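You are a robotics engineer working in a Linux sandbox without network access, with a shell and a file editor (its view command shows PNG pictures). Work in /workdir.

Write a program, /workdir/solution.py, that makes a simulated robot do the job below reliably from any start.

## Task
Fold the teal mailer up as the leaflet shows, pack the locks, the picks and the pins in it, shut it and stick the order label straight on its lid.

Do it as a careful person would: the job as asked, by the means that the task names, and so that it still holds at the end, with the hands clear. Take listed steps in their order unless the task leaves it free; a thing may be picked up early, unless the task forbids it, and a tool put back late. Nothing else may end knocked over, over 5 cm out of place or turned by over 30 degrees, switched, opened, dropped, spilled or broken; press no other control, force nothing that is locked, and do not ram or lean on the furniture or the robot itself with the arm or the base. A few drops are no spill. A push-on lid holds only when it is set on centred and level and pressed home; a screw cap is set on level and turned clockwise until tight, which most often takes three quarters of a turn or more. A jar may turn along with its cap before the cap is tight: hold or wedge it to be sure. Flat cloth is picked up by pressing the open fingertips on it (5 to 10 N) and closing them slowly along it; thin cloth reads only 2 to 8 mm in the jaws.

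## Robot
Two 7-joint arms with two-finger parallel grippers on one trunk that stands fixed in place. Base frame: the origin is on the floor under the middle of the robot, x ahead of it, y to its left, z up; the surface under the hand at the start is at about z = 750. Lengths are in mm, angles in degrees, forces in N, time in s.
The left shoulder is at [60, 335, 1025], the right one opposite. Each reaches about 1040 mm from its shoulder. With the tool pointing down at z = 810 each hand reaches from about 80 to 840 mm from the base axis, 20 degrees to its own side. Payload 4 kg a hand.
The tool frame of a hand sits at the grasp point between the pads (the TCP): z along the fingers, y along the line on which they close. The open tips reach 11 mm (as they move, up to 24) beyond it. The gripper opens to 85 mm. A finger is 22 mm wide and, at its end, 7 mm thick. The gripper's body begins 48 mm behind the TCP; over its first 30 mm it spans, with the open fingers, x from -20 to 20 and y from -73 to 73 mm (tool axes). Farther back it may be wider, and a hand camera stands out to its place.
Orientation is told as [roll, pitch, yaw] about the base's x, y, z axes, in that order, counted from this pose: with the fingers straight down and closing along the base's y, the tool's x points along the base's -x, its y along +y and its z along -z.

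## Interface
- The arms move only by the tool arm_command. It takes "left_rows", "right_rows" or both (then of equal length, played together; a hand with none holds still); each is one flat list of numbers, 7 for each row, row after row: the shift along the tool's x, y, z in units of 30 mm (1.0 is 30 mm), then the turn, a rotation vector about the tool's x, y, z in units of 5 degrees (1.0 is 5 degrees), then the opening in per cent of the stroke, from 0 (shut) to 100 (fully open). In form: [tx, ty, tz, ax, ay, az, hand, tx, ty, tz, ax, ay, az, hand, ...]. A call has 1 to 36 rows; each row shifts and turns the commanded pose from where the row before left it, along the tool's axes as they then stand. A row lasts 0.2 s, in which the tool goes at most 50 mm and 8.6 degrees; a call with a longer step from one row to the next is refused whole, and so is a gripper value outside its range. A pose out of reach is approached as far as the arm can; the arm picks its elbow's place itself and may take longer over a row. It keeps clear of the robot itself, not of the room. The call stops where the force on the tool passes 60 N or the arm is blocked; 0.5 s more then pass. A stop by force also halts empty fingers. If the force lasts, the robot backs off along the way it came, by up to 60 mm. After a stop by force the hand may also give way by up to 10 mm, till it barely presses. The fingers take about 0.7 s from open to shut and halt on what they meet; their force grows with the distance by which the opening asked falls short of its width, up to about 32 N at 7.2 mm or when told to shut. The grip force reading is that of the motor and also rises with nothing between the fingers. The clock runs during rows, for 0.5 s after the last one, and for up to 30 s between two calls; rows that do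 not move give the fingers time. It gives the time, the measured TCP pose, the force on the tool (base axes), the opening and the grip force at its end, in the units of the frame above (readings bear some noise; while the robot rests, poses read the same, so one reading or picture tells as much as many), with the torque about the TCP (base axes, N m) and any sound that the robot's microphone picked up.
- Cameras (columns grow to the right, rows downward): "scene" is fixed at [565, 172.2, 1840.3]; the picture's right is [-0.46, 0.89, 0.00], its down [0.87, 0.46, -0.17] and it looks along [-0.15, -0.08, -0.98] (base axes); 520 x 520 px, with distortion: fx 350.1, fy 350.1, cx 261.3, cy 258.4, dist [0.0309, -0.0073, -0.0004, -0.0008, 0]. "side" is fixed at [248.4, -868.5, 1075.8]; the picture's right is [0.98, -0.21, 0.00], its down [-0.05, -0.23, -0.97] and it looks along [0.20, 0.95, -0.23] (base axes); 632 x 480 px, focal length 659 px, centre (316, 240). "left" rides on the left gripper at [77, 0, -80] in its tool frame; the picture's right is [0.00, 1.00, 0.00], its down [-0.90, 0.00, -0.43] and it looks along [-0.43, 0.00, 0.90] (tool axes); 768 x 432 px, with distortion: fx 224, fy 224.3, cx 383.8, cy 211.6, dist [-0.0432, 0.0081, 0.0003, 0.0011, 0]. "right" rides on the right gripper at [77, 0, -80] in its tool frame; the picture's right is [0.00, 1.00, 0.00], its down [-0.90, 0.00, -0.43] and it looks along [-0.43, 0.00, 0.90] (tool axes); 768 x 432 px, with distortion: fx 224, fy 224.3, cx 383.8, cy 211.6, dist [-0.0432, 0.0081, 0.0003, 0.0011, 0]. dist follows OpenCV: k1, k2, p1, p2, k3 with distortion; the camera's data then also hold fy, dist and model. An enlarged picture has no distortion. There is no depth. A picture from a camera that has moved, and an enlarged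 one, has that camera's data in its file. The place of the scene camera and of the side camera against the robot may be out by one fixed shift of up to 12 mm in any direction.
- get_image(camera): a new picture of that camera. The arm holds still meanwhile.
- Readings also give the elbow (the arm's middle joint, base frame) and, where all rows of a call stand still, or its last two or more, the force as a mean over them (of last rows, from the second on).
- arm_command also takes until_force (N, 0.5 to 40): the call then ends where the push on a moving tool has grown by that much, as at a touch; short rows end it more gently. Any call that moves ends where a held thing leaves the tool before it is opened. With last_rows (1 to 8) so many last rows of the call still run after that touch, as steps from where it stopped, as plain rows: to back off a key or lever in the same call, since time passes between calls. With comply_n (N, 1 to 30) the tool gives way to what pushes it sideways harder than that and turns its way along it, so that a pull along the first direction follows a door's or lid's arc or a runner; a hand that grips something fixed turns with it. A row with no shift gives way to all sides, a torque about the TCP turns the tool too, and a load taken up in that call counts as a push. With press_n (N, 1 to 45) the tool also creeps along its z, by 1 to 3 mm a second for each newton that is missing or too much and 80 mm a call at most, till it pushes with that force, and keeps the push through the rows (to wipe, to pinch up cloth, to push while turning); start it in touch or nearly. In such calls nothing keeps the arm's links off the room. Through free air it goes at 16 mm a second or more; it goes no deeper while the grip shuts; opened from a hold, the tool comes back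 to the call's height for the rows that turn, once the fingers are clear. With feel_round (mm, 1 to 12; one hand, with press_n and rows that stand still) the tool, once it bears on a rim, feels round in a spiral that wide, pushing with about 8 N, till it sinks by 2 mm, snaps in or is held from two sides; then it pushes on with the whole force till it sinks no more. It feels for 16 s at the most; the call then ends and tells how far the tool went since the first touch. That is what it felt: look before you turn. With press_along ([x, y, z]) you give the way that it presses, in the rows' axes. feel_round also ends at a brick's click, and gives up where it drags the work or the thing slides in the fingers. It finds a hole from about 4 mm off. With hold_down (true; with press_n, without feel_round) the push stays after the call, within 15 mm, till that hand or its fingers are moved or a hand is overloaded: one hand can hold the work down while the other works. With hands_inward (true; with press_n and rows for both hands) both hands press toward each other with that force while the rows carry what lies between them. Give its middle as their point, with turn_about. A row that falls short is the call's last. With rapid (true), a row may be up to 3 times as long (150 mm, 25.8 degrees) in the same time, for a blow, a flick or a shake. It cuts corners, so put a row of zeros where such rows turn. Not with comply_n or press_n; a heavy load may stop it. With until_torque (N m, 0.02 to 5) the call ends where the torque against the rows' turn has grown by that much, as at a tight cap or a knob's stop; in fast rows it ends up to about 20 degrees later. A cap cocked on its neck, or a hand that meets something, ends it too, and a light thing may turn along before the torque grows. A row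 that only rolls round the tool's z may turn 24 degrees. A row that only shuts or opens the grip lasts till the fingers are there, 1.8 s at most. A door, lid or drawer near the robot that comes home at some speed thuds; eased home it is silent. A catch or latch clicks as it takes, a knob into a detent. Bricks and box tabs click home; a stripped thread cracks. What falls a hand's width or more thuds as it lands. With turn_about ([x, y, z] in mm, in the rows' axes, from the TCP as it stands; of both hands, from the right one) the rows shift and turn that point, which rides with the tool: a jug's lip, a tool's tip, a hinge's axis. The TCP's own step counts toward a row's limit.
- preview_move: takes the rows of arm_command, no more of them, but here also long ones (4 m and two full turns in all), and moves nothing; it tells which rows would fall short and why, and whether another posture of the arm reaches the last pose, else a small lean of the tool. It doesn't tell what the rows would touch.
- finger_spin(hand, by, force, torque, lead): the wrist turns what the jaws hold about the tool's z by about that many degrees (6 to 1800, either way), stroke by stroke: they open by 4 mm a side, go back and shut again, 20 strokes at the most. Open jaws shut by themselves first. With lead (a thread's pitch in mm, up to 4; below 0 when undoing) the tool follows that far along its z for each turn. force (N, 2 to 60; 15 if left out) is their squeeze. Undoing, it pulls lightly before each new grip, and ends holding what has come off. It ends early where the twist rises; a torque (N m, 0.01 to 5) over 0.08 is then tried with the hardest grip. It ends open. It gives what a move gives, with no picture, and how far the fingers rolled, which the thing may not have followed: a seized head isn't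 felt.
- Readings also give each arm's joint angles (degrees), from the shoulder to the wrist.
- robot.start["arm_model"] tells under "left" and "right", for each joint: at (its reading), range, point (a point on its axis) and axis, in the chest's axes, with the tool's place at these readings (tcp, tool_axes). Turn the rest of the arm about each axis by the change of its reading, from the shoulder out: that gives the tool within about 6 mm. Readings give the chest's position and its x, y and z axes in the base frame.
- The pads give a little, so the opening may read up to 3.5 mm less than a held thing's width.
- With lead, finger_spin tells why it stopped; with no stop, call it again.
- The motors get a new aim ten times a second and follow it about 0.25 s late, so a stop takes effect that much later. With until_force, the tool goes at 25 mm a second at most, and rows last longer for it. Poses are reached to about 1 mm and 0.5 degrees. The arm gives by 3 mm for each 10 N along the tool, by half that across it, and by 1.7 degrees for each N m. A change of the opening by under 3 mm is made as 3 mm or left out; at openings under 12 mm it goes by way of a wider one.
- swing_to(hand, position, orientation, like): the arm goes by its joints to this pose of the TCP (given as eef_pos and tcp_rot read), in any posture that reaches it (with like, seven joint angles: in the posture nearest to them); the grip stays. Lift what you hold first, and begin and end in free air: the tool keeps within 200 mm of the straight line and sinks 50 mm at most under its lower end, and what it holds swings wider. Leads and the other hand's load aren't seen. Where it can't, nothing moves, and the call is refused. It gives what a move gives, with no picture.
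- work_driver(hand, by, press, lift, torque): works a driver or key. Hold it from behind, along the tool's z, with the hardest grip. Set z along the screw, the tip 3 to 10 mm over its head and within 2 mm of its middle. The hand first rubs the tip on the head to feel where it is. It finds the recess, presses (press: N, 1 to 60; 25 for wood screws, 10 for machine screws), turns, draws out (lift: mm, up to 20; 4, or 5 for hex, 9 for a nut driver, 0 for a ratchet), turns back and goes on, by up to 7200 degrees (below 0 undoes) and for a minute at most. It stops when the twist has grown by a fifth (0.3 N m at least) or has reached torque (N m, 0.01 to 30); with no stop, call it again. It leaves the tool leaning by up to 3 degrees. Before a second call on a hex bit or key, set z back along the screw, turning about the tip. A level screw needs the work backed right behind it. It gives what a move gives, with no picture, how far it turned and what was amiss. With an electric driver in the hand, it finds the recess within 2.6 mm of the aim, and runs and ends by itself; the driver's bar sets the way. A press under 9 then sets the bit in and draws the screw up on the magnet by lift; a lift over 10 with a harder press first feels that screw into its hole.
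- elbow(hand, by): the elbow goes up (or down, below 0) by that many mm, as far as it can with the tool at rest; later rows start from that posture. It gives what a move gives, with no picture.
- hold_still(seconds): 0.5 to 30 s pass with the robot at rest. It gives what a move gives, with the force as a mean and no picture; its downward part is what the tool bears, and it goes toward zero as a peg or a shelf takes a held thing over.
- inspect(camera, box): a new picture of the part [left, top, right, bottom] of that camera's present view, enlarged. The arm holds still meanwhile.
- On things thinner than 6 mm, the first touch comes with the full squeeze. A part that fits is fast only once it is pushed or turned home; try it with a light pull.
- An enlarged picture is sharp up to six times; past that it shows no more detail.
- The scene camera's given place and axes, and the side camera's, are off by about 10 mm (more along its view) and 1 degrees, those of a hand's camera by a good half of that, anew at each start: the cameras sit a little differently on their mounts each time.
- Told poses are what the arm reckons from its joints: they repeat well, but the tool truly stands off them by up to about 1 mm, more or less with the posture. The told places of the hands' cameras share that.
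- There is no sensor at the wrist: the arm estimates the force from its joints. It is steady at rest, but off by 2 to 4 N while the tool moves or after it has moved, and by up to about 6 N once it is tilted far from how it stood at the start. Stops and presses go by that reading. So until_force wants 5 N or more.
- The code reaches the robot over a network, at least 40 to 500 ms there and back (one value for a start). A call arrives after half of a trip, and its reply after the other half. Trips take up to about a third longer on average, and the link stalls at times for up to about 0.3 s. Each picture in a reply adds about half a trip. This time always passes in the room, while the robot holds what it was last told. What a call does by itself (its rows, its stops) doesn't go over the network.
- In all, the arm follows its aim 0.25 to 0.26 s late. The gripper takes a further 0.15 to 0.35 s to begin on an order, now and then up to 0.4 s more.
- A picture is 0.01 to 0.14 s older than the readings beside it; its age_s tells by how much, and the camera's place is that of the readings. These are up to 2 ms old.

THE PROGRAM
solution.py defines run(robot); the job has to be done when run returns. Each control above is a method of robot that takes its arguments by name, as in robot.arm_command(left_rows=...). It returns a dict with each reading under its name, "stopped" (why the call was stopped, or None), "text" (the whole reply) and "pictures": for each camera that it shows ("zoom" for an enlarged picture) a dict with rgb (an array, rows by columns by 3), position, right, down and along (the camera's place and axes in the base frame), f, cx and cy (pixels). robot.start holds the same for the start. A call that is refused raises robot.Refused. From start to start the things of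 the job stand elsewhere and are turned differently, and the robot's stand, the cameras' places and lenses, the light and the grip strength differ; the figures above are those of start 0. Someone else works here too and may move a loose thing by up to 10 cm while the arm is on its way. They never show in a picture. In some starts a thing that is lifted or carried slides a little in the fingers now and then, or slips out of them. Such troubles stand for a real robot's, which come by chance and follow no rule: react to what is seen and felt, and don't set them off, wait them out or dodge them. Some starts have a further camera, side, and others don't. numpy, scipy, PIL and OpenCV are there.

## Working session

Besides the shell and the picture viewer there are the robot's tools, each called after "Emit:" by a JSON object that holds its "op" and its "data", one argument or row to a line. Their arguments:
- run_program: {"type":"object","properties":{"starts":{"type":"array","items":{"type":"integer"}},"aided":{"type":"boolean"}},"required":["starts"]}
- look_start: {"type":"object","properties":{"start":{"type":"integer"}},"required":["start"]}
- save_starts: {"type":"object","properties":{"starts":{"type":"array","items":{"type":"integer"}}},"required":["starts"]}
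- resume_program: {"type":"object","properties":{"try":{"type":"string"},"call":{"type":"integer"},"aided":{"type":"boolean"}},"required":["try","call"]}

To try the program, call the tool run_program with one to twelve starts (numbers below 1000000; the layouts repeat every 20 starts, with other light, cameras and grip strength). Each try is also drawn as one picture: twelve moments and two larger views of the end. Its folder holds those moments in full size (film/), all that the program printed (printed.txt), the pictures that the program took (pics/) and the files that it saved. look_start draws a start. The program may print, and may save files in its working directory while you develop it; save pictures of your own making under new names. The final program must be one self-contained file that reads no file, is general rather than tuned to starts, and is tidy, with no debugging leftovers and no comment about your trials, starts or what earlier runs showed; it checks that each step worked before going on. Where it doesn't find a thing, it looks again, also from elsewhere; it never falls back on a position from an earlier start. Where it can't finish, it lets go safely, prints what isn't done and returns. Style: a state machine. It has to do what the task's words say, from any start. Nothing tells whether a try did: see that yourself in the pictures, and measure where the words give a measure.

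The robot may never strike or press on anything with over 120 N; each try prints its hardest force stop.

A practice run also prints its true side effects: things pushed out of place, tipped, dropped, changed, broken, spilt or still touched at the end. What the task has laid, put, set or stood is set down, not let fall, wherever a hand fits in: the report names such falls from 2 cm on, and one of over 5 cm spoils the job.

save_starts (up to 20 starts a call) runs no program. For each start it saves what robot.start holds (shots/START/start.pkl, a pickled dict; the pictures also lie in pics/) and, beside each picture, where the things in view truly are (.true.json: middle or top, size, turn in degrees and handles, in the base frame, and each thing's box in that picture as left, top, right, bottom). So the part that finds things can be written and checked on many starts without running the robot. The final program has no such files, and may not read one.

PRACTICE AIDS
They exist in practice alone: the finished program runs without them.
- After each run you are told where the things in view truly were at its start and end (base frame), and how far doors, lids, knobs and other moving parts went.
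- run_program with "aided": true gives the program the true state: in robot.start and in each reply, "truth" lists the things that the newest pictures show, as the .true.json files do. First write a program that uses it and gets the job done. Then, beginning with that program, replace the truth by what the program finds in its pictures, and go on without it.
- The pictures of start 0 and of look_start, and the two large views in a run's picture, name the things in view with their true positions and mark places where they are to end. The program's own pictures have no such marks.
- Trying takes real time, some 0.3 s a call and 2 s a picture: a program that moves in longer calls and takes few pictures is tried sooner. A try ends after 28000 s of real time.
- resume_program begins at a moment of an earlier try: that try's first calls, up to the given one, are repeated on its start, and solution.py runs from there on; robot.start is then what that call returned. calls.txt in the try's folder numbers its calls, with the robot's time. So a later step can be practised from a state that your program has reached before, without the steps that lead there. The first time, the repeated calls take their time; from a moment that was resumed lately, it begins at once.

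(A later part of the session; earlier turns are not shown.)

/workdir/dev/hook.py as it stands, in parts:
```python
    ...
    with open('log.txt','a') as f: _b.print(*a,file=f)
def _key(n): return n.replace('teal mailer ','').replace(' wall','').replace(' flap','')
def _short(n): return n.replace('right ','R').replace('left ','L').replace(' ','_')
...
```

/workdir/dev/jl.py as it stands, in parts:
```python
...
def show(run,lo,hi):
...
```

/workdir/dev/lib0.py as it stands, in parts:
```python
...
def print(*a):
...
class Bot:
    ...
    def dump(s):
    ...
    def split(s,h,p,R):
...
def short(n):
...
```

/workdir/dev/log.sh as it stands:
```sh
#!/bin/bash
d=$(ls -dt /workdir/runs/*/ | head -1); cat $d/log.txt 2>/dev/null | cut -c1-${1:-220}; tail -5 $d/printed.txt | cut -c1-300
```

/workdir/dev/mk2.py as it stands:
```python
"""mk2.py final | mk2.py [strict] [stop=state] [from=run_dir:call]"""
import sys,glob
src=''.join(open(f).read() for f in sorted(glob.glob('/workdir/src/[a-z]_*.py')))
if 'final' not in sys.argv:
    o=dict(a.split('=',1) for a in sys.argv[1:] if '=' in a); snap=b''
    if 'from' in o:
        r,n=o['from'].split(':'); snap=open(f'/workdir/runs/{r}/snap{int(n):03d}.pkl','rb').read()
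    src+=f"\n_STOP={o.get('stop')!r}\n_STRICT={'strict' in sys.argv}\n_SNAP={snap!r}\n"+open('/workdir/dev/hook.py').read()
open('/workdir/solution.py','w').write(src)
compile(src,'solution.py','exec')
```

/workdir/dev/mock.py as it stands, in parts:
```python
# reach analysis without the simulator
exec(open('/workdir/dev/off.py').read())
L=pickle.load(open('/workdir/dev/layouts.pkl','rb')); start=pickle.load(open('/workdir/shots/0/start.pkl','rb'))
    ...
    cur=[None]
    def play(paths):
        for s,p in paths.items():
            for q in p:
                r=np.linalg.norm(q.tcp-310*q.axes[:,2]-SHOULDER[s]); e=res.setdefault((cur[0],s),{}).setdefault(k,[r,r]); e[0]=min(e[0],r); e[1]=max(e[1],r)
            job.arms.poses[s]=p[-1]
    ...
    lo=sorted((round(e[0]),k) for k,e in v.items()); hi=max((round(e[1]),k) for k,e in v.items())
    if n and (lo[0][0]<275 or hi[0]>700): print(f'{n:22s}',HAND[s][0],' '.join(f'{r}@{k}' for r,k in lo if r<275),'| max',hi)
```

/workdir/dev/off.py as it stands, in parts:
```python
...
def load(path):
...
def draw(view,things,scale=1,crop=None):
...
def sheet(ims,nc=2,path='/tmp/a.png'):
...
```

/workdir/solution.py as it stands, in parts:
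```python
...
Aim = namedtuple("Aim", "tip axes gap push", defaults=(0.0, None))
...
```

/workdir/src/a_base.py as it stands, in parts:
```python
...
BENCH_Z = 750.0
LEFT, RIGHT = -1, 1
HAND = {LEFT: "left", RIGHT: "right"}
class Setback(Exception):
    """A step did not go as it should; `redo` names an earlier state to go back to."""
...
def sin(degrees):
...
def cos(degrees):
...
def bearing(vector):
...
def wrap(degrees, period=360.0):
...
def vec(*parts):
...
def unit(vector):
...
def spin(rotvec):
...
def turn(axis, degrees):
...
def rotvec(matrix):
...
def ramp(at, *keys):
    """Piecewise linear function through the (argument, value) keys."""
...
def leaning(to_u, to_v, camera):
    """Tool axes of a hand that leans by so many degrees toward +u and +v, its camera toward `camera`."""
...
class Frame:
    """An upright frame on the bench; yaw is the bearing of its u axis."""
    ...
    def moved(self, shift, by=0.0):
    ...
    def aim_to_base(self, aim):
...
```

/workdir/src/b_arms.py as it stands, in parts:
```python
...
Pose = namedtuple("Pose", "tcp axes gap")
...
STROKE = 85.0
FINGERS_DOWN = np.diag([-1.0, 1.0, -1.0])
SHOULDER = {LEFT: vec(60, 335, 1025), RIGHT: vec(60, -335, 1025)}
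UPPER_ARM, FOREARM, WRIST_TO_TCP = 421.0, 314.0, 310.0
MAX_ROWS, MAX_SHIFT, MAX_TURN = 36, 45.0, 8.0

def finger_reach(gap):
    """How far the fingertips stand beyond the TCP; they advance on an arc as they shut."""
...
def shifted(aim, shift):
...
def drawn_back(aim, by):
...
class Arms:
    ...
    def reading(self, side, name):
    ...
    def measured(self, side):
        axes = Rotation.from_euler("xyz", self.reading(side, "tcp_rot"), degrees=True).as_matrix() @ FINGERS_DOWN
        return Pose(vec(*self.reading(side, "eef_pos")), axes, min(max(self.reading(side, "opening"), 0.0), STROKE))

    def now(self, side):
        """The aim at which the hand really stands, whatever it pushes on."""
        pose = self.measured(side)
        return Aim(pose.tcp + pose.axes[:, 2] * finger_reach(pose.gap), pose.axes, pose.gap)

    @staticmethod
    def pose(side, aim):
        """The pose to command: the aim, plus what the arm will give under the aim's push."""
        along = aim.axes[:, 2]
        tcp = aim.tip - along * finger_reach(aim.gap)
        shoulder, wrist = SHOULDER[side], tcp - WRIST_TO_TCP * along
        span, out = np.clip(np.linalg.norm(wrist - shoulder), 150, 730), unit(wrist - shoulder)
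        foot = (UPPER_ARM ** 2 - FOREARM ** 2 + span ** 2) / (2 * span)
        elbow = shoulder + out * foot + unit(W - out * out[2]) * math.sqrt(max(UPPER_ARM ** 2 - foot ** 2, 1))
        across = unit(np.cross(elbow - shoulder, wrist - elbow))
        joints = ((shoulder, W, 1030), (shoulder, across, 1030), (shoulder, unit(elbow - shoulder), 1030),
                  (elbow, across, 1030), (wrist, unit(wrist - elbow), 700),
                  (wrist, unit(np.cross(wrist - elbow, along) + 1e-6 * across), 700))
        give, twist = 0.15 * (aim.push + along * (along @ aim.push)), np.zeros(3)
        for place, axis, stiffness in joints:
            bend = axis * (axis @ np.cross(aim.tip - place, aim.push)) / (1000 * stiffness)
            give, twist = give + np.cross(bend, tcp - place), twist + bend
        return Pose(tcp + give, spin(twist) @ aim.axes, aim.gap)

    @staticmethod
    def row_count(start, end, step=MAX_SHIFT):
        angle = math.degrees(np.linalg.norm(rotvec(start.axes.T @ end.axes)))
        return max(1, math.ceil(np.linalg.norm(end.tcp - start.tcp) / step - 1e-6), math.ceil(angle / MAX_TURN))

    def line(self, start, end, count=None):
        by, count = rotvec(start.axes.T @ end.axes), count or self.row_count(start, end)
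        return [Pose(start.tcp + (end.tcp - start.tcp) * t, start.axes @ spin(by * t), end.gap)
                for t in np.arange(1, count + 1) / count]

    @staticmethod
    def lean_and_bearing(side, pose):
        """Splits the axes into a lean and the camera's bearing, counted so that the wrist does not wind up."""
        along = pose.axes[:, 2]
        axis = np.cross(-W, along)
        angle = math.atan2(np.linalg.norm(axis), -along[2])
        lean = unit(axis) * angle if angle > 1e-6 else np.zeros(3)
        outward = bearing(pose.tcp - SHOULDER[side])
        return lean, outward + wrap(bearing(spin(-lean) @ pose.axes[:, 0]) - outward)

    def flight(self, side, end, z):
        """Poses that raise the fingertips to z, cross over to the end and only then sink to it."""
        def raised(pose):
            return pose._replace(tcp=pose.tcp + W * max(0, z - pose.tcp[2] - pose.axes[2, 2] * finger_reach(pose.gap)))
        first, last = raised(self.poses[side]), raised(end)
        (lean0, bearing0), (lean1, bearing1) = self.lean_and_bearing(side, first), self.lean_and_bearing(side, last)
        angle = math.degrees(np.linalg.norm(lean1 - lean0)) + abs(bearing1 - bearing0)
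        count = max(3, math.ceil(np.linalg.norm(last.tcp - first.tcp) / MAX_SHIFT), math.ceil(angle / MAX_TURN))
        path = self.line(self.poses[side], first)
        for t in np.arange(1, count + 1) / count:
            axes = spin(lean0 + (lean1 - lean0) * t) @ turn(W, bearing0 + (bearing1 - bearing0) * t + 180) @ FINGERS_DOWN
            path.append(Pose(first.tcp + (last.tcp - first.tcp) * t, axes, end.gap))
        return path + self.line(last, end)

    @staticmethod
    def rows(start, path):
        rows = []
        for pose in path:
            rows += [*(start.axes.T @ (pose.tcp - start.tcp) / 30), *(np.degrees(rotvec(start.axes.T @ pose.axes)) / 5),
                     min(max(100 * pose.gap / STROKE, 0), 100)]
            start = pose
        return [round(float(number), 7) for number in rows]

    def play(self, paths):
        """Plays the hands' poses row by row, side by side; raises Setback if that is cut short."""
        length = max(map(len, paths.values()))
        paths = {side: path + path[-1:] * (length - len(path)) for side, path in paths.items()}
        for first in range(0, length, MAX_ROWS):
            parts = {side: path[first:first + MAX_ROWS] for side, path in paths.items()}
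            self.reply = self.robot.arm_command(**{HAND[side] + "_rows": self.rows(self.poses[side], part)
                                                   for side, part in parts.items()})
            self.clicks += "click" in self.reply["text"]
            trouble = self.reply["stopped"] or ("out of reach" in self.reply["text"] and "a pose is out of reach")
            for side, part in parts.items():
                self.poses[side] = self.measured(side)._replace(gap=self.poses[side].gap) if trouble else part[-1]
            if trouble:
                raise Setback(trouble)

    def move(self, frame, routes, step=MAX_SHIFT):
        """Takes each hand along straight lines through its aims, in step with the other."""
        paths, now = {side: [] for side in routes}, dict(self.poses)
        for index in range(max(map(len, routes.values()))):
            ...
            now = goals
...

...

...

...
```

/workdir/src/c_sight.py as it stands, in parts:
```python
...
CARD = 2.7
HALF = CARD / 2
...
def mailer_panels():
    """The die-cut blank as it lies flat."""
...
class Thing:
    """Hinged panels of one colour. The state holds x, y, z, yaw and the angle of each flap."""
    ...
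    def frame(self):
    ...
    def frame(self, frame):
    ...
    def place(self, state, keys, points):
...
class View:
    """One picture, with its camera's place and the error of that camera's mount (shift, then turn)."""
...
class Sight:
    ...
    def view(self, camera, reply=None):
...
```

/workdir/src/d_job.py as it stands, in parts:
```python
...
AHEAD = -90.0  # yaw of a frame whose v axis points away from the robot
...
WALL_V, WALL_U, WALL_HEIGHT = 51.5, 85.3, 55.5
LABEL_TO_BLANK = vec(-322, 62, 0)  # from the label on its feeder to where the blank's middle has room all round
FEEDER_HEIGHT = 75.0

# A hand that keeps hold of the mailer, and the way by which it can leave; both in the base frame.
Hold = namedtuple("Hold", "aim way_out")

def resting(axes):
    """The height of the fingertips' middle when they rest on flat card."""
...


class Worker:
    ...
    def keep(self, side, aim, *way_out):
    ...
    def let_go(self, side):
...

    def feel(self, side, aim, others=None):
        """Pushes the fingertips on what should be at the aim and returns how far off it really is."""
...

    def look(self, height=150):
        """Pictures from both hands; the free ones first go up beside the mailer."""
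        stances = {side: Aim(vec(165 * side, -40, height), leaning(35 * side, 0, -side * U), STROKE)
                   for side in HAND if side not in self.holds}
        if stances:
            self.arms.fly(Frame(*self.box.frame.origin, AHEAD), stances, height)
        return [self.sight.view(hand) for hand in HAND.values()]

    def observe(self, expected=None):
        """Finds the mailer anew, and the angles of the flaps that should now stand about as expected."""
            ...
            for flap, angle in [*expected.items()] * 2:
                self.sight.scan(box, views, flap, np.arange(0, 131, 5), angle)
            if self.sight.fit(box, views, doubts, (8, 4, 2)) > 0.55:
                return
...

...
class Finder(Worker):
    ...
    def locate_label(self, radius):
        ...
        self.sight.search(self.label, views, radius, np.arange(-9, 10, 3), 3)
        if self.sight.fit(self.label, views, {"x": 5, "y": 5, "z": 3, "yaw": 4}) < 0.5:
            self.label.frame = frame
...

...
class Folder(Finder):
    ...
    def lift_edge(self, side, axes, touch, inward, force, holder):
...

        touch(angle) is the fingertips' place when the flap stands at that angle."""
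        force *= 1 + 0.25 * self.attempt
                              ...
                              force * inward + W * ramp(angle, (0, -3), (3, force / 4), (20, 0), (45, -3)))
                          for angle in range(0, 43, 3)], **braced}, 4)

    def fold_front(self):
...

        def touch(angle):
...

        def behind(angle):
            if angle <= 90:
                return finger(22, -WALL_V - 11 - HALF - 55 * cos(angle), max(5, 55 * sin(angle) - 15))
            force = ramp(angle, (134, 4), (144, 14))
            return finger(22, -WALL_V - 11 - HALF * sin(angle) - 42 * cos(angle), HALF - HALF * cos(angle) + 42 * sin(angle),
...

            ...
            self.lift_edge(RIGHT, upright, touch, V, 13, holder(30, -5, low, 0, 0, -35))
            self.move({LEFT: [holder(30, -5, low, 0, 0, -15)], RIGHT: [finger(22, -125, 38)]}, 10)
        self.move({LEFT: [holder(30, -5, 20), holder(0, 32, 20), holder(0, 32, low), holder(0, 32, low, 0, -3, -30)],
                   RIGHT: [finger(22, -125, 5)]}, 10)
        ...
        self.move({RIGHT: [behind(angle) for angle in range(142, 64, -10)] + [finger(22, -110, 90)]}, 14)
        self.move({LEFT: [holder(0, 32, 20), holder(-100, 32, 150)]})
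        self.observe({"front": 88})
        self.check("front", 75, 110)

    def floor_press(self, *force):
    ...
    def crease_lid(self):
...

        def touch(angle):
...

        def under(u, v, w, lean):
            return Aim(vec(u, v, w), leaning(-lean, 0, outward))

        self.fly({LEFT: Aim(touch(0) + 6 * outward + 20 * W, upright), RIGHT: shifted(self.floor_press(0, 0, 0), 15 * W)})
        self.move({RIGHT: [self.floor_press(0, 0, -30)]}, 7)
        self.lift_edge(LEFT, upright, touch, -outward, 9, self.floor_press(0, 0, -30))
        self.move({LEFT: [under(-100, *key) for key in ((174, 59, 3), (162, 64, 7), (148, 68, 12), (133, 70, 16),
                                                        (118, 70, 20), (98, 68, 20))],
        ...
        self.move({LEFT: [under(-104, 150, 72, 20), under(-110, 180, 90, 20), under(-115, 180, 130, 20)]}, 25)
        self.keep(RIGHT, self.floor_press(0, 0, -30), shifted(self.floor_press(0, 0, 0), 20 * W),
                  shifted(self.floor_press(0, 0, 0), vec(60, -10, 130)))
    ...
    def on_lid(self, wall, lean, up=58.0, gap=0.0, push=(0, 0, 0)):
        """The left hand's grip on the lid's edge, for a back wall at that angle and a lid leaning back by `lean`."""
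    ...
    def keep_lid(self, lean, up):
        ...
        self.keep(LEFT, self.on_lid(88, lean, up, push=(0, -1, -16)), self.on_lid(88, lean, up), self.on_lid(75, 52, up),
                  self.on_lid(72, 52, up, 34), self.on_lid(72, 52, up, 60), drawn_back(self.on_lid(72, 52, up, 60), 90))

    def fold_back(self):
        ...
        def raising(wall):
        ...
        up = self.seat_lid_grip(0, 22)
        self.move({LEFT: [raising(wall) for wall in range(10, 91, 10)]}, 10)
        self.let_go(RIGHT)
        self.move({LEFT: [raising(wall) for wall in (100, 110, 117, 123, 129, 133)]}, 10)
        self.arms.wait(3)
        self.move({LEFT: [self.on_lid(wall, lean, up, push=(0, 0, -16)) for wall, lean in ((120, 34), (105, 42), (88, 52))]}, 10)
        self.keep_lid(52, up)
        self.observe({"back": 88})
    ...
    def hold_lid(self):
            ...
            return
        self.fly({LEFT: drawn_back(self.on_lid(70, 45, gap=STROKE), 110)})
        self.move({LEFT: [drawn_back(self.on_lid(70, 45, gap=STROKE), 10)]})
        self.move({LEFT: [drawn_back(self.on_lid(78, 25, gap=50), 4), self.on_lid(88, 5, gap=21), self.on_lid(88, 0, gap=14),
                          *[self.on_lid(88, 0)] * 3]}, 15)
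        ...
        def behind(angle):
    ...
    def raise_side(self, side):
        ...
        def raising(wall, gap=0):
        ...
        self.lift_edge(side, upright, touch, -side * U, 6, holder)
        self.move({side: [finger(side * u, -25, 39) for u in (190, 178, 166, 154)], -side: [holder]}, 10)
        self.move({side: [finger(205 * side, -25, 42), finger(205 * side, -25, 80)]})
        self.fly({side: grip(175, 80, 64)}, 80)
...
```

```bash
cd /workdir; python3 - <<'E'
p='src/b_arms.py'; s=open(p).read()
i=s.index('    @staticmethod\n    def row_count'); 
s=s[:i]+'''    @staticmethod
    def within_reach(side, pose):
        """Leans the hand about its fingertips where the wrist would come too near the shoulder, or too far from it."""
        reach, axes = finger_reach(pose.gap), pose.axes
        tip = pose.tcp + reach * axes[:, 2]
        for _ in range(12):
            span = np.linalg.norm(tip - (WRIST_TO_TCP + reach) * axes[:, 2] - SHOULDER[side])
            excess = span - np.clip(span, *WRIST_SPAN)
            if abs(excess) < 0.5:
                break
            axes = turn(V, -np.clip(excess / 6, -2, 2)) @ axes
        return Pose(tip - reach * axes[:, 2], axes, pose.gap)

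    @staticmethod
    def lean_and_bearing(side, pose):
        """Splits the axes into a lean and the camera's bearing, counted so that the wrist does not wind up."""
        along = pose.axes[:, 2]
        axis = np.cross(-W, along)
        angle = math.atan2(np.linalg.norm(axis), -along[2])
        lean = unit(axis) * angle if angle > 1e-6 else np.zeros(3)
        outward = bearing(pose.tcp - SHOULDER[side])
        return lean, outward + wrap(bearing(spin(-lean) @ pose.axes[:, 0]) - outward)

    def flight(self, side, end, z):
        """Poses that raise the fingertips to z, cross over to the end and only then sink to it."""
        def raised(pose):
            return pose._replace(tcp=pose.tcp + W * max(0, z - pose.tcp[2] - pose.axes[2, 2] * finger_reach(pose.gap)))
        first, last = raised(self.poses[side]), raised(end)
        (lean0, bearing0), (lean1, bearing1) = self.lean_and_bearing(side, first), self.lean_and_bearing(side, last)
        angle = math.degrees(np.linalg.norm(lean1 - lean0)) + abs(bearing1 - bearing0)
        count = max(3, math.ceil(np.linalg.norm(last.tcp - first.tcp) / MAX_SHIFT), math.ceil(angle / MAX_TURN))
        crossing = [Pose(first.tcp + (last.tcp - first.tcp) * t, spin(lean0 + (lean1 - lean0) * t)
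                         @ turn(W, bearing0 + (bearing1 - bearing0) * t + 180) @ FINGERS_DOWN, end.gap)
                    for t in np.arange(1, count + 1) / count]
        return [first, *crossing, end]

    @staticmethod
    def row_count(start, end, step):
        angle = math.degrees(np.linalg.norm(rotvec(start.axes.T @ end.axes)))
        return max(1, math.ceil(np.linalg.norm(end.tcp - start.tcp) / step - 1e-6), math.ceil(angle / MAX_TURN - 1e-6))

    @staticmethod
    def line(start, end, count):
        by = rotvec(start.axes.T @ end.axes)
        return [Pose(start.tcp + (end.tcp - start.tcp) * t, start.axes @ spin(by * t), end.gap)
                for t in np.arange(1, count + 1) / count]

    @staticmethod
    def rows(start, path):
        rows = []
        for pose in path:
            rows += [*(start.axes.T @ (pose.tcp - start.tcp) / 30), *(np.degrees(rotvec(start.axes.T @ pose.axes)) / 5),
                     min(max(100 * pose.gap / STROKE, 0), 100)]
            start = pose
        return [round(float(number), 7) for number in rows]

    def play(self, routes, step=MAX_SHIFT):
        """Takes each hand along straight lines through its poses, in step with the other."""
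        paths, now = {side: [] for side in routes}, self.poses
        for index in range(max(map(len, routes.values()))):
            goals = {side: self.within_reach(side, route[min(index, len(route) - 1)]) for side, route in routes.items()}
            count = max(self.row_count(now[side], goal, step) for side, goal in goals.items())
            for side, goal in goals.items():
                paths[side] += self.line(now[side], goal, count)
            now = goals
        for first in range(0, max(map(len, paths.values())), MAX_ROWS):
            self.command({side: path[first:first + MAX_ROWS] for side, path in paths.items()})

    def command(self, paths):
        """One call of arm_command; raises Setback if it is cut short."""
        self.reply = self.robot.arm_command(**{HAND[side] + "_rows": self.rows(self.poses[side], path)
                                               for side, path in paths.items()})
        self.clicks += "click" in self.reply["text"]
        trouble = self.reply["stopped"] or ("out of reach" in self.reply["text"] and "a pose is out of reach")
        for side, path in paths.items():
            self.poses[side] = self.measured(side)._replace(gap=self.poses[side].gap) if trouble else path[-1]
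        if trouble:
            raise Setback(trouble)

    def move(self, frame, routes, step=MAX_SHIFT):
        """Takes each hand through its aims, by at most `step` in a row."""
        self.play({side: [self.pose(side, frame.aim_to_base(aim)) for aim in route] for side, route in routes.items()}, step)

    def fly(self, frame, aims, height):
        """Takes each hand through free air, with its fingertips at least so high over the bench, to its aim."""
        self.play({side: self.flight(side, self.pose(side, frame.aim_to_base(aim)), BENCH_Z + height)
                   for side, aim in aims.items()})

    def unwind(self, height):
        """Lifts both hands and rolls the last joints to the middle of their range."""
        routes = {}
        for side, start in self.poses.items():
            model = self.robot.start["arm_model"][HAND[side]]
            roll = -np.sign(np.dot(model["axis"][6], model["tool_axes"][2])) * self.reading(side, "joint angles")[6]
            top = start.tcp + W * max(0, BENCH_Z + height - start.tcp[2])
            routes[side] = [Pose(top, start.axes @ turn(W, roll * share), STROKE) for share in (0, 0.5, 1)]
        self.play(routes)

    def wait(self, seconds):
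        self.reply = self.robot.hold_still(seconds=seconds)
        self.clicks += "click" in self.reply["text"]


'''
s=s.replace('MAX_ROWS, MAX_SHIFT','WRIST_SPAN = (255.0, 725.0)\nMAX_ROWS, MAX_SHIFT')
open(p,'w').write(s)

p='src/d_job.py'; s=open(p).read()
s=s.replace('''        self.move({LEFT: [holder(0, 32, 20), holder(-100, 32, 150)]})
''','''        nearer = np.clip(self.place.origin[0] - 55, EASY_X[1], None) - self.box.frame.origin[0]
        self.slide(min(nearer, 0) * V, {LEFT: holder(0, 32, low, 0, 0, -12)})
        self.move({LEFT: [holder(0, 32, 20), holder(-100, 32, 150)]})
''')
s=s.replace('''        self.move({LEFT: [raising(wall) for wall in range(10, 91, 10)]}, 10)
        self.let_go(RIGHT)
''','''        self.move({LEFT: [raising(wall) for wall in range(10, 91, 10)]}, 10)
        further = np.clip(self.place.origin[0] + 45, None, EASY_X[0]) - self.box.frame.origin[0]
        self.slide(max(further, 0) * V, {LEFT: raising(90)._replace(push=-6 * W), RIGHT: self.floor_press(0, 0, -12)})
        self.move({LEFT: [raising(90)]})
        self.let_go(RIGHT)
''')
s=s.replace('''    def feel(self''','''    def slide(self, shift, aims):
        """Slides the mailer over the bench with the hands that press on it at these aims."""
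        if np.linalg.norm(shift) > 5:
            self.move({side: [aim, shifted(aim, shift)] for side, aim in aims.items()}, 8)
            self.box.frame = self.box.frame.moved(shift)
            by = self.box.frame.axes @ shift
            self.holds = {side: Hold(shifted(hold.aim, by), [shifted(aim, by) for aim in hold.way_out])
                          for side, hold in self.holds.items()}

    def feel(self''')
s=s.replace('FEEDER_HEIGHT = 75.0\n','FEEDER_HEIGHT = 75.0\nEASY_X = (400.0, 450.0)  # how far ahead of the robot both arms reach all round the mailer\n')
s=s.replace('''self.on_lid(72, 52, up, 34), self.on_lid(72, 52, up, 60), drawn_back(self.on_lid(72, 52, up, 60), 90))''','''self.on_lid(72, 52, up, 34), self.on_lid(72, 52, up, 60), shifted(self.on_lid(72, 52, up, 60), -80 * U))''')
s=s.replace('''        self.fly({LEFT: drawn_back(self.on_lid(70, 45, gap=STROKE), 110)})
        self.move({LEFT: [drawn_back(self.on_lid(70, 45, gap=STROKE), 10)]})
''','''        self.fly({LEFT: drawn_back(shifted(self.on_lid(70, 45, gap=STROKE), -50 * U), 50)})
        self.move({LEFT: [drawn_back(self.on_lid(70, 45, gap=STROKE), 10)]})
''')
open(p,'w').write(s)
p='dev/mock.py'; s=open(p).read()
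s=s.replace('def play(paths):','def play(paths,step=0):').replace('r<275','r<258').replace('<275 or hi[0]>700','<258 or hi[0]>720')
open(p,'w').write(s)
E
python3 dev/mock.py; python3 dev/mk2.py strict
```

```text
fold the right ears    r 227@2 228@17 239@7 253@1 254@18 256@6 | max (508, 13)
fold the left ears     l 255@0 255@9 256@8 257@19 | max (708, 15)
```

Emit:
{"op": "run_program", "data": {
  "starts": [0],
  "aided": true
}}

```text
start 0: the program ran to its end; ended at 130 s after 50 calls; force stops 0; side effects: order box is still touched; picture: runs/057_start0/film.png
truly, at the start (base frame, mm): teal mailer middle [387.0, 94.0, 751.0], turned -90.0 degrees; locks middle [470.0, 456.0, 767.0], turned -99.0 degrees; teal mailer inside top [391.0, 94.0, 753.0], turned -90.0 degrees; picks middle [333.0, 484.0, 767.0], turned -97.0 degrees; pins middle [401.0, 470.0, 767.0], turned -106.0 degrees; order label middle [396.0, -253.0, 825.0], turned -89.0 degrees; goods board middle [401.0, 470.0, 754.0], turned -102.0 degrees; teal mailer right outer wall middle [387.0, -22.0, 751.0], turned to -0.0 degrees (shut 90.0, open 0.0); parcel middle [592.0, 620.0, 785.0], turned -90.0 degrees; teal mailer right front ear middle [310.0, -13.0, 751.0], turned to -0.0 degrees (shut 90.0, open 0.0); teal mailer right wall top middle [387.0, -53.0, 751.0], turned to -0.0 degrees (shut 90.0, open 0.0); teal mailer front wall middle [308.0, 94.0, 751.0], turned to 0.0 degrees (shut 90.0, open 0.0); teal mailer right back ear middle [465.0, -13.0, 751.0], turned to 0.0 degrees (shut 90.0, open 0.0); teal mailer back wall middle [466.0, 94.0, 751.0], turned to -0.0 degrees (shut 90.0, open 0.0); teal mailer right inner wall middle [387.0, -83.0, 751.0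], turned to -0.0 degrees (shut 90.0, open 0.0); label cassette middle [620.0, 420.0, 774.0], turned -90.0 degrees
truly, at the end (base frame, mm): teal mailer middle [382.0, 73.0, 751.0], turned -89.0 degrees; locks middle [470.0, 456.0, 767.0], turned -99.0 degrees; teal mailer inside top [386.0, 74.0, 753.0], turned -89.0 degrees; picks middle [333.0, 484.0, 767.0], turned -97.0 degrees; pins middle [401.0, 470.0, 767.0], turned -106.0 degrees; order label middle [396.0, -253.0, 825.0], turned -89.0 degrees; teal mailer front wall middle [331.0, 73.0, 779.0], turned to 90.0 degrees (shut 90.0, open 0.0); teal mailer back wall middle [461.0, 75.0, 752.0], turned to 0.0 degrees (shut 90.0, open 0.0); teal mailer left outer wall middle [381.0, 189.0, 751.0], turned to 0.0 degrees (shut 90.0, open 0.0); teal mailer left front ear middle [318.0, 177.0, 778.0], turned to -29.3 degrees (shut 90.0, open 0.0); teal mailer right outer wall middle [384.0, -43.0, 751.0], turned to 0.0 degrees (shut 90.0, open 0.0); teal mailer right front ear middle [321.0, -32.0, 778.0], turned to -29.3 degrees (shut 90.0, open 0.0); teal mailer left back ear middle [458.0, 182.0, 752.0], turned to 0.3 degrees (shut 90.0, open 0.0); teal mailer right back ear middle [461.0, -33.0, 752.0], turned to 0.3 degrees (shut 90.0, open 0.0); teal mailer lid middle [522.0, 75.0, 789.0], turned to 47.9 degrees (shut 90.0, open 0.0); teal mailer left wall top middle [380.0, 220.0, 752.0], turned to 0.0 degrees (shut 90.0, open 0.0)
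truly, parts that move: teal mailer right outer wall turns from 90 (shut) to 0 (open) degrees: -0 at the start, -0 to -0 on the way, 0 at the end; teal mailer right front ear turns from 90 (shut) to 0 (open) degrees: -0 at the start, -57.5 to -0 on the way, -29.3 at the end; teal mailer right wall top turns from 90 (shut) to 0 (open) degrees: -0 at the start, -0 to 0.1 on the way, 0 at the end; teal mailer front wall turns from 90 (shut) to 0 (open) degrees: 0 at the start, 0 to 154.6 on the way, 90 at the end; teal mailer right back ear turns from 90 (shut) to 0 (open) degrees: 0 at the start, 0 to 0.3 on the way, 0.3 at the end; teal mailer back wall turns from 90 (shut) to 0 (open) degrees: -0 at the start, -0 to 5.1 on the way, 0 at the end; teal mailer right inner wall turns from 90 (shut) to 0 (open) degrees: -0 at the start, -0 to -0 on the way, -0 at the end; teal mailer left back ear turns from 90 (shut) to 0 (open) degrees: 0 at the start, 0 to 0.3 on the way, 0.3 at the end
```

```bash
cd /workdir; cat runs/057_start0/log.txt | cut -c1-200
```

```text
== find the blank #0 t=0 try 0
#1 find_blank l[447 512 325] r[375 30 334] | box(387,94,1;-90)
#2 find_blank l[452 248 240] r[452 -52 241] | 
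#5 find_blank l[422 228 140] r[422 -31 140] | 
#8 find_blank l[422 249 120] r[422 -52 121] | 
  SEEN mailer 0.91 2.8s err(0.1,0.5;0.2)
== find the label #10 t=20 try 0
#11 locate_label r[383 24 151] | 
#13 locate_label r[513 24 151] | 
  SEEN label 0.63 0.0s [-0.1  0.1 -3.5] 0.5
== square the blank up #14 t=29 try 0
#15 observe l[-165 -40 150] r[166 -39 151] | 
  SEEN mailer 0.98 0.2s err(-0.1,0.2;0.2)
#18 square_up l[-110 30 20] r[110 31 21] | 
#19 square_up l[-110 29 2] F(0 -1 12) r[112 30 2] F(2 -2 9) | 
#20 square_up l[-88 23 3] F(-4 2 9) r[133 27 2] F(-3 0 9) | box(20,-4,2;1)
#21 square_up l[-110 30 31] r[111 31 31] | 
#22 observe l[-165 -38 150] r[165 -40 151] | 
  SEEN mailer 0.98 0.2s err(0.1,0.5;0.6)
== fold the front wall #24 t=50 try 0
#25 fold_front l[30 -4 24] r[23 -123 20] | 
#26 fold_front l[29 -6 9] F(-1 -0 40) | 
#27 feel r[24 -123 -0] | 
#28 feel l[29 -6 9] F(-2 10 41) r[23 -117 -0] F(-0 -13 4) | 
#29 feel l[29 -6 9] F(-2 10 41) r[23 -117 -0] F(-2 -14 3) | 
#30 lift_edge l[29 -6 9] F(-2 11 41) r[23 -103 37] F(-1 -15 6) | front=42
#31 fold_front l[29 -6 9] F(-2 -0 22) r[24 -123 38] | front=17
#32 fold_front l[-0 32 9] F(3 5 33) r[24 -124 6] | 
#33 fold_front r[24 -27 24] F(1 -10 14) | Lfront_ear=-28 Rfront_ear=-28 front=148
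#34 fold_front wait | Lfront_ear=-58 Rfront_ear=-58 front=155
#35 fold_front r[23 -109 90] | Lfront_ear=-29 Rfront_ear=-29 front=90
#36 fold_front l[-100 32 150] | 
#37 observe l[-165 -38 151] r[166 -40 150] | 
  SEEN mailer 0.87 0.3s err(0.5,0.0;0.5) Lfront_ear=0/-29 Rfront_ear=0/-29
== crease the lid #39 t=96 try 0
#40 crease_lid l[-103 211 20] r[-13 1 19] | 
#41 crease_lid r[-11 -2 4] F(1 -5 32) | 
#42 feel l[-103 210 -0] F(2 -1 5) | 
#43 feel l[-101 203 0] F(-0 9 5) r[-11 -2 4] F(4 -13 32) | 
#44 feel l[-101 203 0] F(-1 11 4) r[-11 -1 4] F(4 -13 32) | 
#45 lift_edge l[-100 182 58] F(-2 10 5) r[-11 -1 4] F(4 -13 32) | Llid_wing=12 lid=39
#46 crease_lid l[-101 99 68] r[-11 -1 4] F(2 -9 33) | back=5 lid=100
#47 crease_lid l[-115 179 130] | Llid_wing=2 back=0
#48 observe l[-166 -39 150] | lid=48
  SEEN mailer 0.48 0.4s err(0.8,-0.4;0.3) Lfront_ear=0/-29 Rfront_ear=0/-29
  SEEN mailer 0.48 0.4s err(0.8,-0.4;0.3) Lfront_ear=0/-29 Rfront_ear=0/-29
  SEEN mailer 0.49 0.4s err(0.8,-0.4;0.3) Lfront_ear=0/-29 Rfront_ear=0/-29
SETBACK the mailer is not in sight
time 128.6
```

```bash
cd /workdir; cat > dev/show.py <<'E'
# show.py run n1,n2,... [scale] [truth]  : draws the box (state stored at the picture, or truth) on pictures
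exec(open('/workdir/dev/off.py').read())
def state_from_truth(box,tr):
    m=tr['teal mailer']; box.frame=Frame(*m['centre'][:2],750,m['yaw'])
    for k in list(box.panels)[1:]:
        x=tr.get(k) or tr.get(k.replace(' wing',' lid wing')) or tr.get(k.replace('tuck','lid tuck'))
        if x and 'now' in x: box.state[k]=x['now']
def views_of(run,ns):
    out=[]
    for n in ns:
        d=load(f'/workdir/runs/{run}/view{n:03d}.pkl')
        for k,v in d['pics'].items(): out.append(View(v,d['mounts'][k]))
    return out,d
if __name__=='__main__' and len(sys.argv)>2 and sys.argv[0].endswith('show.py'):
    run=sys.argv[1]; ns=[int(a) for a in sys.argv[2].split(',')]; sc=float(sys.argv[3]) if len(sys.argv)>3 else 1
    ims=[]
    for n in ns:
        vs,d=views_of(run,[n]); box=Thing('m','teal',mailer_panels(),CARD); box.state.update(d['state'])
        if 'truth' in sys.argv: state_from_truth(box,d['truth'])
        ims+=[draw(v,[] if 'bare' in sys.argv else [box],sc,30 if sc>1 else None) for v in vs]
    sheet(ims,2)
E
python3 dev/show.py 057_start0 12,14,49,50 1 truth; python3 - <<'E'
import pickle
print(list(pickle.load(open('/workdir/runs/057_start0/view050.pkl','rb'))['truth']))
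E
```

```text
['teal mailer', 'locks', 'inside', 'picks', 'pins', 'order label', 'goods board', 'right outer', 'parcel', 'right front ear', 'right top', 'front', 'right back ear', 'back', 'right inner', 'label cassette', 'left back ear', 'left top', 'left inner', 'left outer', 'right lid wing', 'left lid wing', 'left front ear', 'label feeder', 'mailer leaflet', 'lid', 'tuck', 'pencil']
```

View /tmp/a.png

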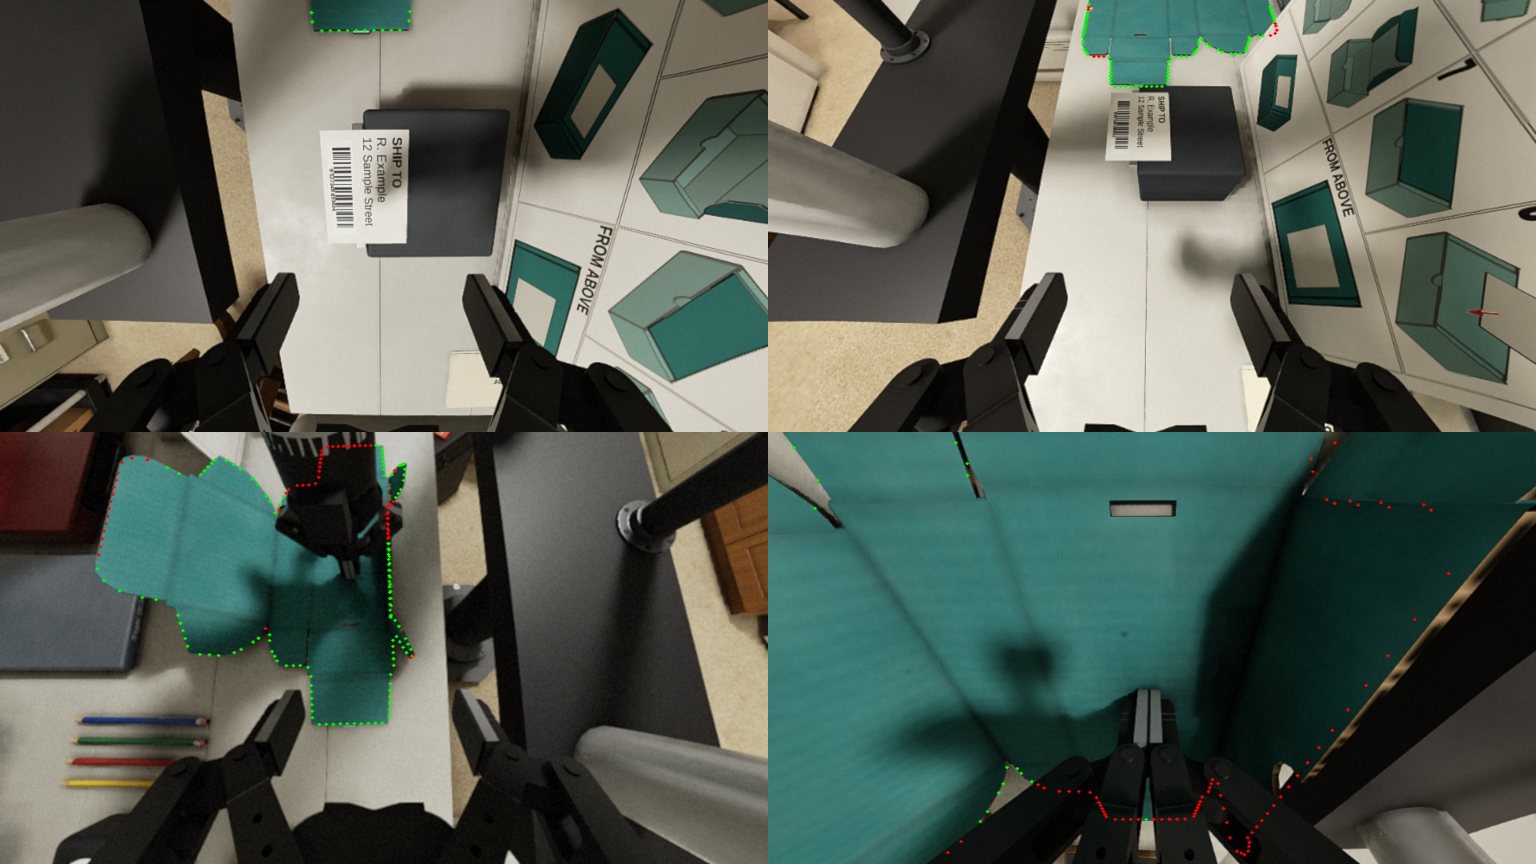

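```bash
cd /workdir; python3 - <<'E'
p='src/d_job.py'; s=open(p).read()
s=s.replace('''        """Pictures from both hands; the free ones first go up beside the mailer."""''','''        """Pictures from the free hands, which go up beside the mailer for that."""''')
s=s.replace('''        if stances:
            self.arms.fly(Frame(*self.box.frame.origin, AHEAD), stances, height)
        return [self.sight.view(hand) for hand in HAND.values()]
''','''        self.arms.fly(Frame(*self.box.frame.origin, AHEAD), stances, height)
        return [self.sight.view(HAND[side]) for side in stances]
''')
s=s.replace('np.arange(0, 131, 5), angle)','np.arange(min(angle - 30, 0), angle + 51, 5), angle)')
s=s.replace('''self.observe({"front": 88})''','''self.observe({"front": 88, "left front ear": -28, "right front ear": -28})''')
s=s.replace('(8, 4, 2)) > 0.55','(8, 4, 2)) > 0.45').replace('"z": 3, "yaw": 4','"z": 0.5, "yaw": 4')
open(p,'w').write(s)
p='dev/hook.py'; s=open(p).read()
s=s.replace(".replace(' flap','')",".replace('lid wing','wing')")
open(p,'w').write(s)
E
python3 dev/mk2.py strict from=057_start0:39
```

```text
(no output)
```

Emit:
{"op": "resume_program", "data": {
  "try": "057_start0",
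  "call": 39,
  "aided": true
}}

```text
start 0: the program ran to its end; ended at 159 s after 22 calls; force stops 0; side effects: order box lid is still touched; order box left dust is still touched; picture: runs/058_start0/film.png
truly, at the start (base frame, mm): teal mailer middle [387.0, 94.0, 751.0], turned -90.0 degrees; locks middle [470.0, 456.0, 767.0], turned -99.0 degrees; teal mailer inside top [391.0, 94.0, 753.0], turned -90.0 degrees; picks middle [333.0, 484.0, 767.0], turned -97.0 degrees; pins middle [401.0, 470.0, 767.0], turned -106.0 degrees; order label middle [396.0, -253.0, 825.0], turned -89.0 degrees; goods board middle [401.0, 470.0, 754.0], turned -102.0 degrees; teal mailer right outer wall middle [387.0, -22.0, 751.0], turned to -0.0 degrees (shut 90.0, open 0.0); parcel middle [592.0, 620.0, 785.0], turned -90.0 degrees; teal mailer right front ear middle [310.0, -13.0, 751.0], turned to -0.0 degrees (shut 90.0, open 0.0); teal mailer right wall top middle [387.0, -53.0, 751.0], turned to -0.0 degrees (shut 90.0, open 0.0); teal mailer front wall middle [308.0, 94.0, 751.0], turned to 0.0 degrees (shut 90.0, open 0.0); teal mailer right back ear middle [465.0, -13.0, 751.0], turned to 0.0 degrees (shut 90.0, open 0.0); teal mailer back wall middle [466.0, 94.0, 751.0], turned to -0.0 degrees (shut 90.0, open 0.0); teal mailer right inner wall middle [387.0, -83.0, 751.0], turned to -0.0 degrees (shut 90.0, open 0.0); label cassette middle [620.0, 420.0, 774.0], turned -90.0 degrees
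truly, at the end (base frame, mm): teal mailer middle [361.0, 74.0, 756.0], turned -89.0 degrees; locks middle [470.0, 456.0, 767.0], turned -99.0 degrees; teal mailer inside top [364.0, 74.0, 758.0], turned -89.0 degrees; picks middle [333.0, 484.0, 767.0], turned -97.0 degrees; pins middle [401.0, 470.0, 767.0], turned -106.0 degrees; order label middle [396.0, -253.0, 825.0], turned -89.0 degrees; teal mailer left lid wing middle [490.0, 173.0, 829.0], turned to -0.1 degrees (shut 90.0, open 0.0); teal mailer lid middle [491.0, 76.0, 829.0], turned to -5.6 degrees (shut 90.0, open 0.0); teal mailer tuck flap middle [549.0, 77.0, 874.0], turned to 0.0 degrees (shut 90.0, open 0.0); teal mailer left back ear middle [429.0, 183.0, 778.0], turned to 0.6 degrees (shut 90.0, open 0.0); teal mailer back wall middle [432.0, 75.0, 779.0], turned to 38.9 degrees (shut 90.0, open 0.0); teal mailer right inner wall middle [364.0, -103.0, 756.0], turned to -0.0 degrees (shut 90.0, open 0.0); teal mailer right wall top middle [363.0, -73.0, 756.0], turned to 0.0 degrees (shut 90.0, open 0.0); teal mailer right front ear middle [298.0, -31.0, 777.0], turned to -29.3 degrees (shut 90.0, open 0.0); teal mailer right back ear middle [432.0, -32.0, 778.0], turned to 0.4 degrees (shut 90.0, open 0.0); teal mailer right outer wall middle [363.0, -42.0, 756.0], turned to 0.2 degrees (shut 90.0, open 0.0)
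truly, parts that move: teal mailer right outer wall turns from 90 (shut) to 0 (open) degrees: -0 at the start, -0 to 0.2 on the way, 0.2 at the end; teal mailer right front ear turns from 90 (shut) to 0 (open) degrees: -0 at the start, -57.5 to -0 on the way, -29.3 at the end; teal mailer right wall top turns from 90 (shut) to 0 (open) degrees: -0 at the start, -0 to 0.1 on the way, 0 at the end; teal mailer front wall turns from 90 (shut) to 0 (open) degrees: 0 at the start, 0 to 154.6 on the way, 89.6 at the end; teal mailer right back ear turns from 90 (shut) to 0 (open) degrees: 0 at the start, 0 to 0.4 on the way, 0.4 at the end; teal mailer back wall turns from 90 (shut) to 0 (open) degrees: -0 at the start, -0.1 to 89.2 on the way, 38.9 at the end; teal mailer right inner wall turns from 90 (shut) to 0 (open) degrees: -0 at the start, -0 to -0 on the way, -0 at the end; teal mailer left back ear turns from 90 (shut) to 0 (open) degrees: 0 at the start, 0 to 0.6 on the way, 0.6 at the end
```

```bash
cd /workdir; dev/log.sh 200
```

```text
== crease the lid #39 t=97 try 0
#40 crease_lid l[-103 210 21] r[-14 1 19] | 
#41 crease_lid r[-11 -2 4] F(1 -5 31) | 
#42 feel l[-103 209 -0] F(1 -1 5) | 
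#43 feel l[-100 203 0] F(-2 7 5) r[-11 -2 4] F(4 -13 31) | 
#44 feel l[-100 203 0] F(-2 9 4) r[-11 -2 4] F(4 -12 32) | 
#45 lift_edge l[-100 182 58] F(-2 8 5) r[-11 -2 4] F(4 -12 32) | Lwing=12 lid=39
#46 crease_lid l[-100 99 84] F(-2 -4 33) r[-11 -2 4] F(2 -6 30) | lid=100
#47 crease_lid l[-115 180 130] | Lwing=2
#48 observe l[-165 -39 151] | lid=47
  SEEN mailer 0.61 0.2s err(0.5,-1.3;0.2) Lfront_ear=0/-29 Rfront_ear=0/-29
== fold the back wall #49 t=127 try 0
#50 fold_back l[-150 139 110] | 
#51 fold_back l[-67 106 60] op3.2 | back=4 lid=86
#52 seat_lid_grip l[-67 106 56] F(4 1 20) op3.2 | back=-0 lid=90
#53 fold_back l[-68 75 106] F(3 6 19) op3.2 | back=89 lid=-24
#54 slide l[-70 93 104] op3.2 r[-13 10 4] F(1 -11 16) | Lwing=-1 back=74 box(-1,5,1;1) lid=-8
#55 fold_back l[-70 76 104] F(-0 6 15) op3.2 | 
#56 let_go r[47 -11 135] | back=54 box(-1,-37,2;0) tilt1 lid=10
#57 fold_back l[-69 39 84] F(3 3 5) op3.2 | back=38 box(-1,-82,2;0) tilt1 lid=24
#59 fold_back l[-69 95 81] op2.9 | box(-1,-40,6;0) tilt5 lid=-6
#60 observe r[166 -40 151] | 
  SEEN mailer 0.17 0.3s err(-1.1,-32.1;-0.2) back=89/39 lid=-56/-6 Lfront_ear=0/-29? Rfront_ear=0/-29
  SEEN mailer 0.16 0.3s err(-0.2,-19.1;-5.9) back=85/39 lid=-48/-6 Lfront_ear=0/-29? Rfront_ear=0/-29
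  SEEN mailer 0.16 0.2s err(0.3,-19.4;-6.0) back=85/39 lid=-48/-6 Lfront_ear=0/-29? Rfront_ear=0/-29
SETBACK the mailer is not in sight
time 157.8
```

```bash
cd /workdir; python3 - <<'E'
p='src/d_job.py'; s=open(p).read()
s=s.replace('''        touch(angle) is the fingertips' place when the flap stands at that angle."""''','''        touch(angle) is the fingertips' place when the flap stands at that angle. Let go,
        the flap stays up a little; the fingers end on the bench, ready to get under it."""''')
s=s.replace('''                          for angle in range(0, 43, 3)], **braced}, 4)
''','''                          for angle in range(0, 46, 3)], **braced}, 4)
        outside = touch(0) + offset - 8 * inward
        self.move({side: [Aim(outside + W * touch(45)[2], axes), Aim(outside + 3 * W, axes)], -side: [holder]}, 10)
''')
s=s.replace('''def resting(axes):''','''def under(edge):
    """Where the fingertips go to carry a raised edge on their side."""
    return vec(edge[0], edge[1], max(edge[2] - 14, 4))


def resting(axes):''')
s=s.replace('''                return finger(22, -WALL_V - 11 - HALF - 55 * cos(angle), max(5, 55 * sin(angle) - 15))
''','''                return finger(*under(touch(angle)))
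''')
s=s.replace('''            self.move({LEFT: [holder(30, -5, low, 0, 0, -15)], RIGHT: [finger(22, -125, 38)]}, 10)
''','')
s=s.replace('''        def under(u, v, w, lean):
            return Aim(vec(u, v, w), leaning(-lean, 0, outward))

''','''        def behind(angle):
            return Aim(under(touch(angle)), leaning(-ramp(angle, (25, 0), (70, 20)), 0, outward))

''')
i=s.index('        self.move({LEFT: [under(-100, *key)'); j=s.index('        self.keep(RIGHT, self.floor_press')
s=s[:i]+'''        self.move({LEFT: [behind(angle) for angle in range(8, 105, 8)], RIGHT: [self.floor_press(0, 3, -30)]}, 10)
        self.move({LEFT: [behind(80), behind(60), shifted(behind(50), vec(-10, 10, 30)), shifted(behind(50), vec(-20, 10, 80))]}, 25)
'''+s[j:]
i=s.index('        further = np.clip'); j=s.index('        self.let_go(RIGHT)\n        self.move({LEFT: [raising(wall) for wall in (100')
s=s[:i]+s[j:]
s=s.replace('''        self.move({side: [finger(side * u, -25, 39) for u in (190, 178, 166, 154)], -side: [holder]}, 10)
''','''        self.move({side: [finger(*under(touch(angle))) for angle in range(8, 97, 8)]}, 10)
''')
s=s.replace('''            by = self.box.frame.axes @ shift
            self.holds = {side: Hold(shifted(hold.aim, by), [shifted(aim, by) for aim in hold.way_out])
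                          for side, hold in self.holds.items()}
''','')
s=s.replace('EASY_X[1]','EASY_X').replace('EASY_X = (400.0, 450.0)','EASY_X = 440.0')
open(p,'w').write(s)
E
python3 dev/mk2.py strict from=057_start0:39; python3 - <<'E'
import pickle
p='/workdir/runs/057_start0/snap039.pkl'; d=pickle.load(open(p,'rb')); d['things']['mailer'].update({'left front ear':-29,'right front ear':-29}); pickle.dump(d,open(p,'wb'))
E
python3 dev/mk2.py strict from=057_start0:39
```

```text
(no output)
```

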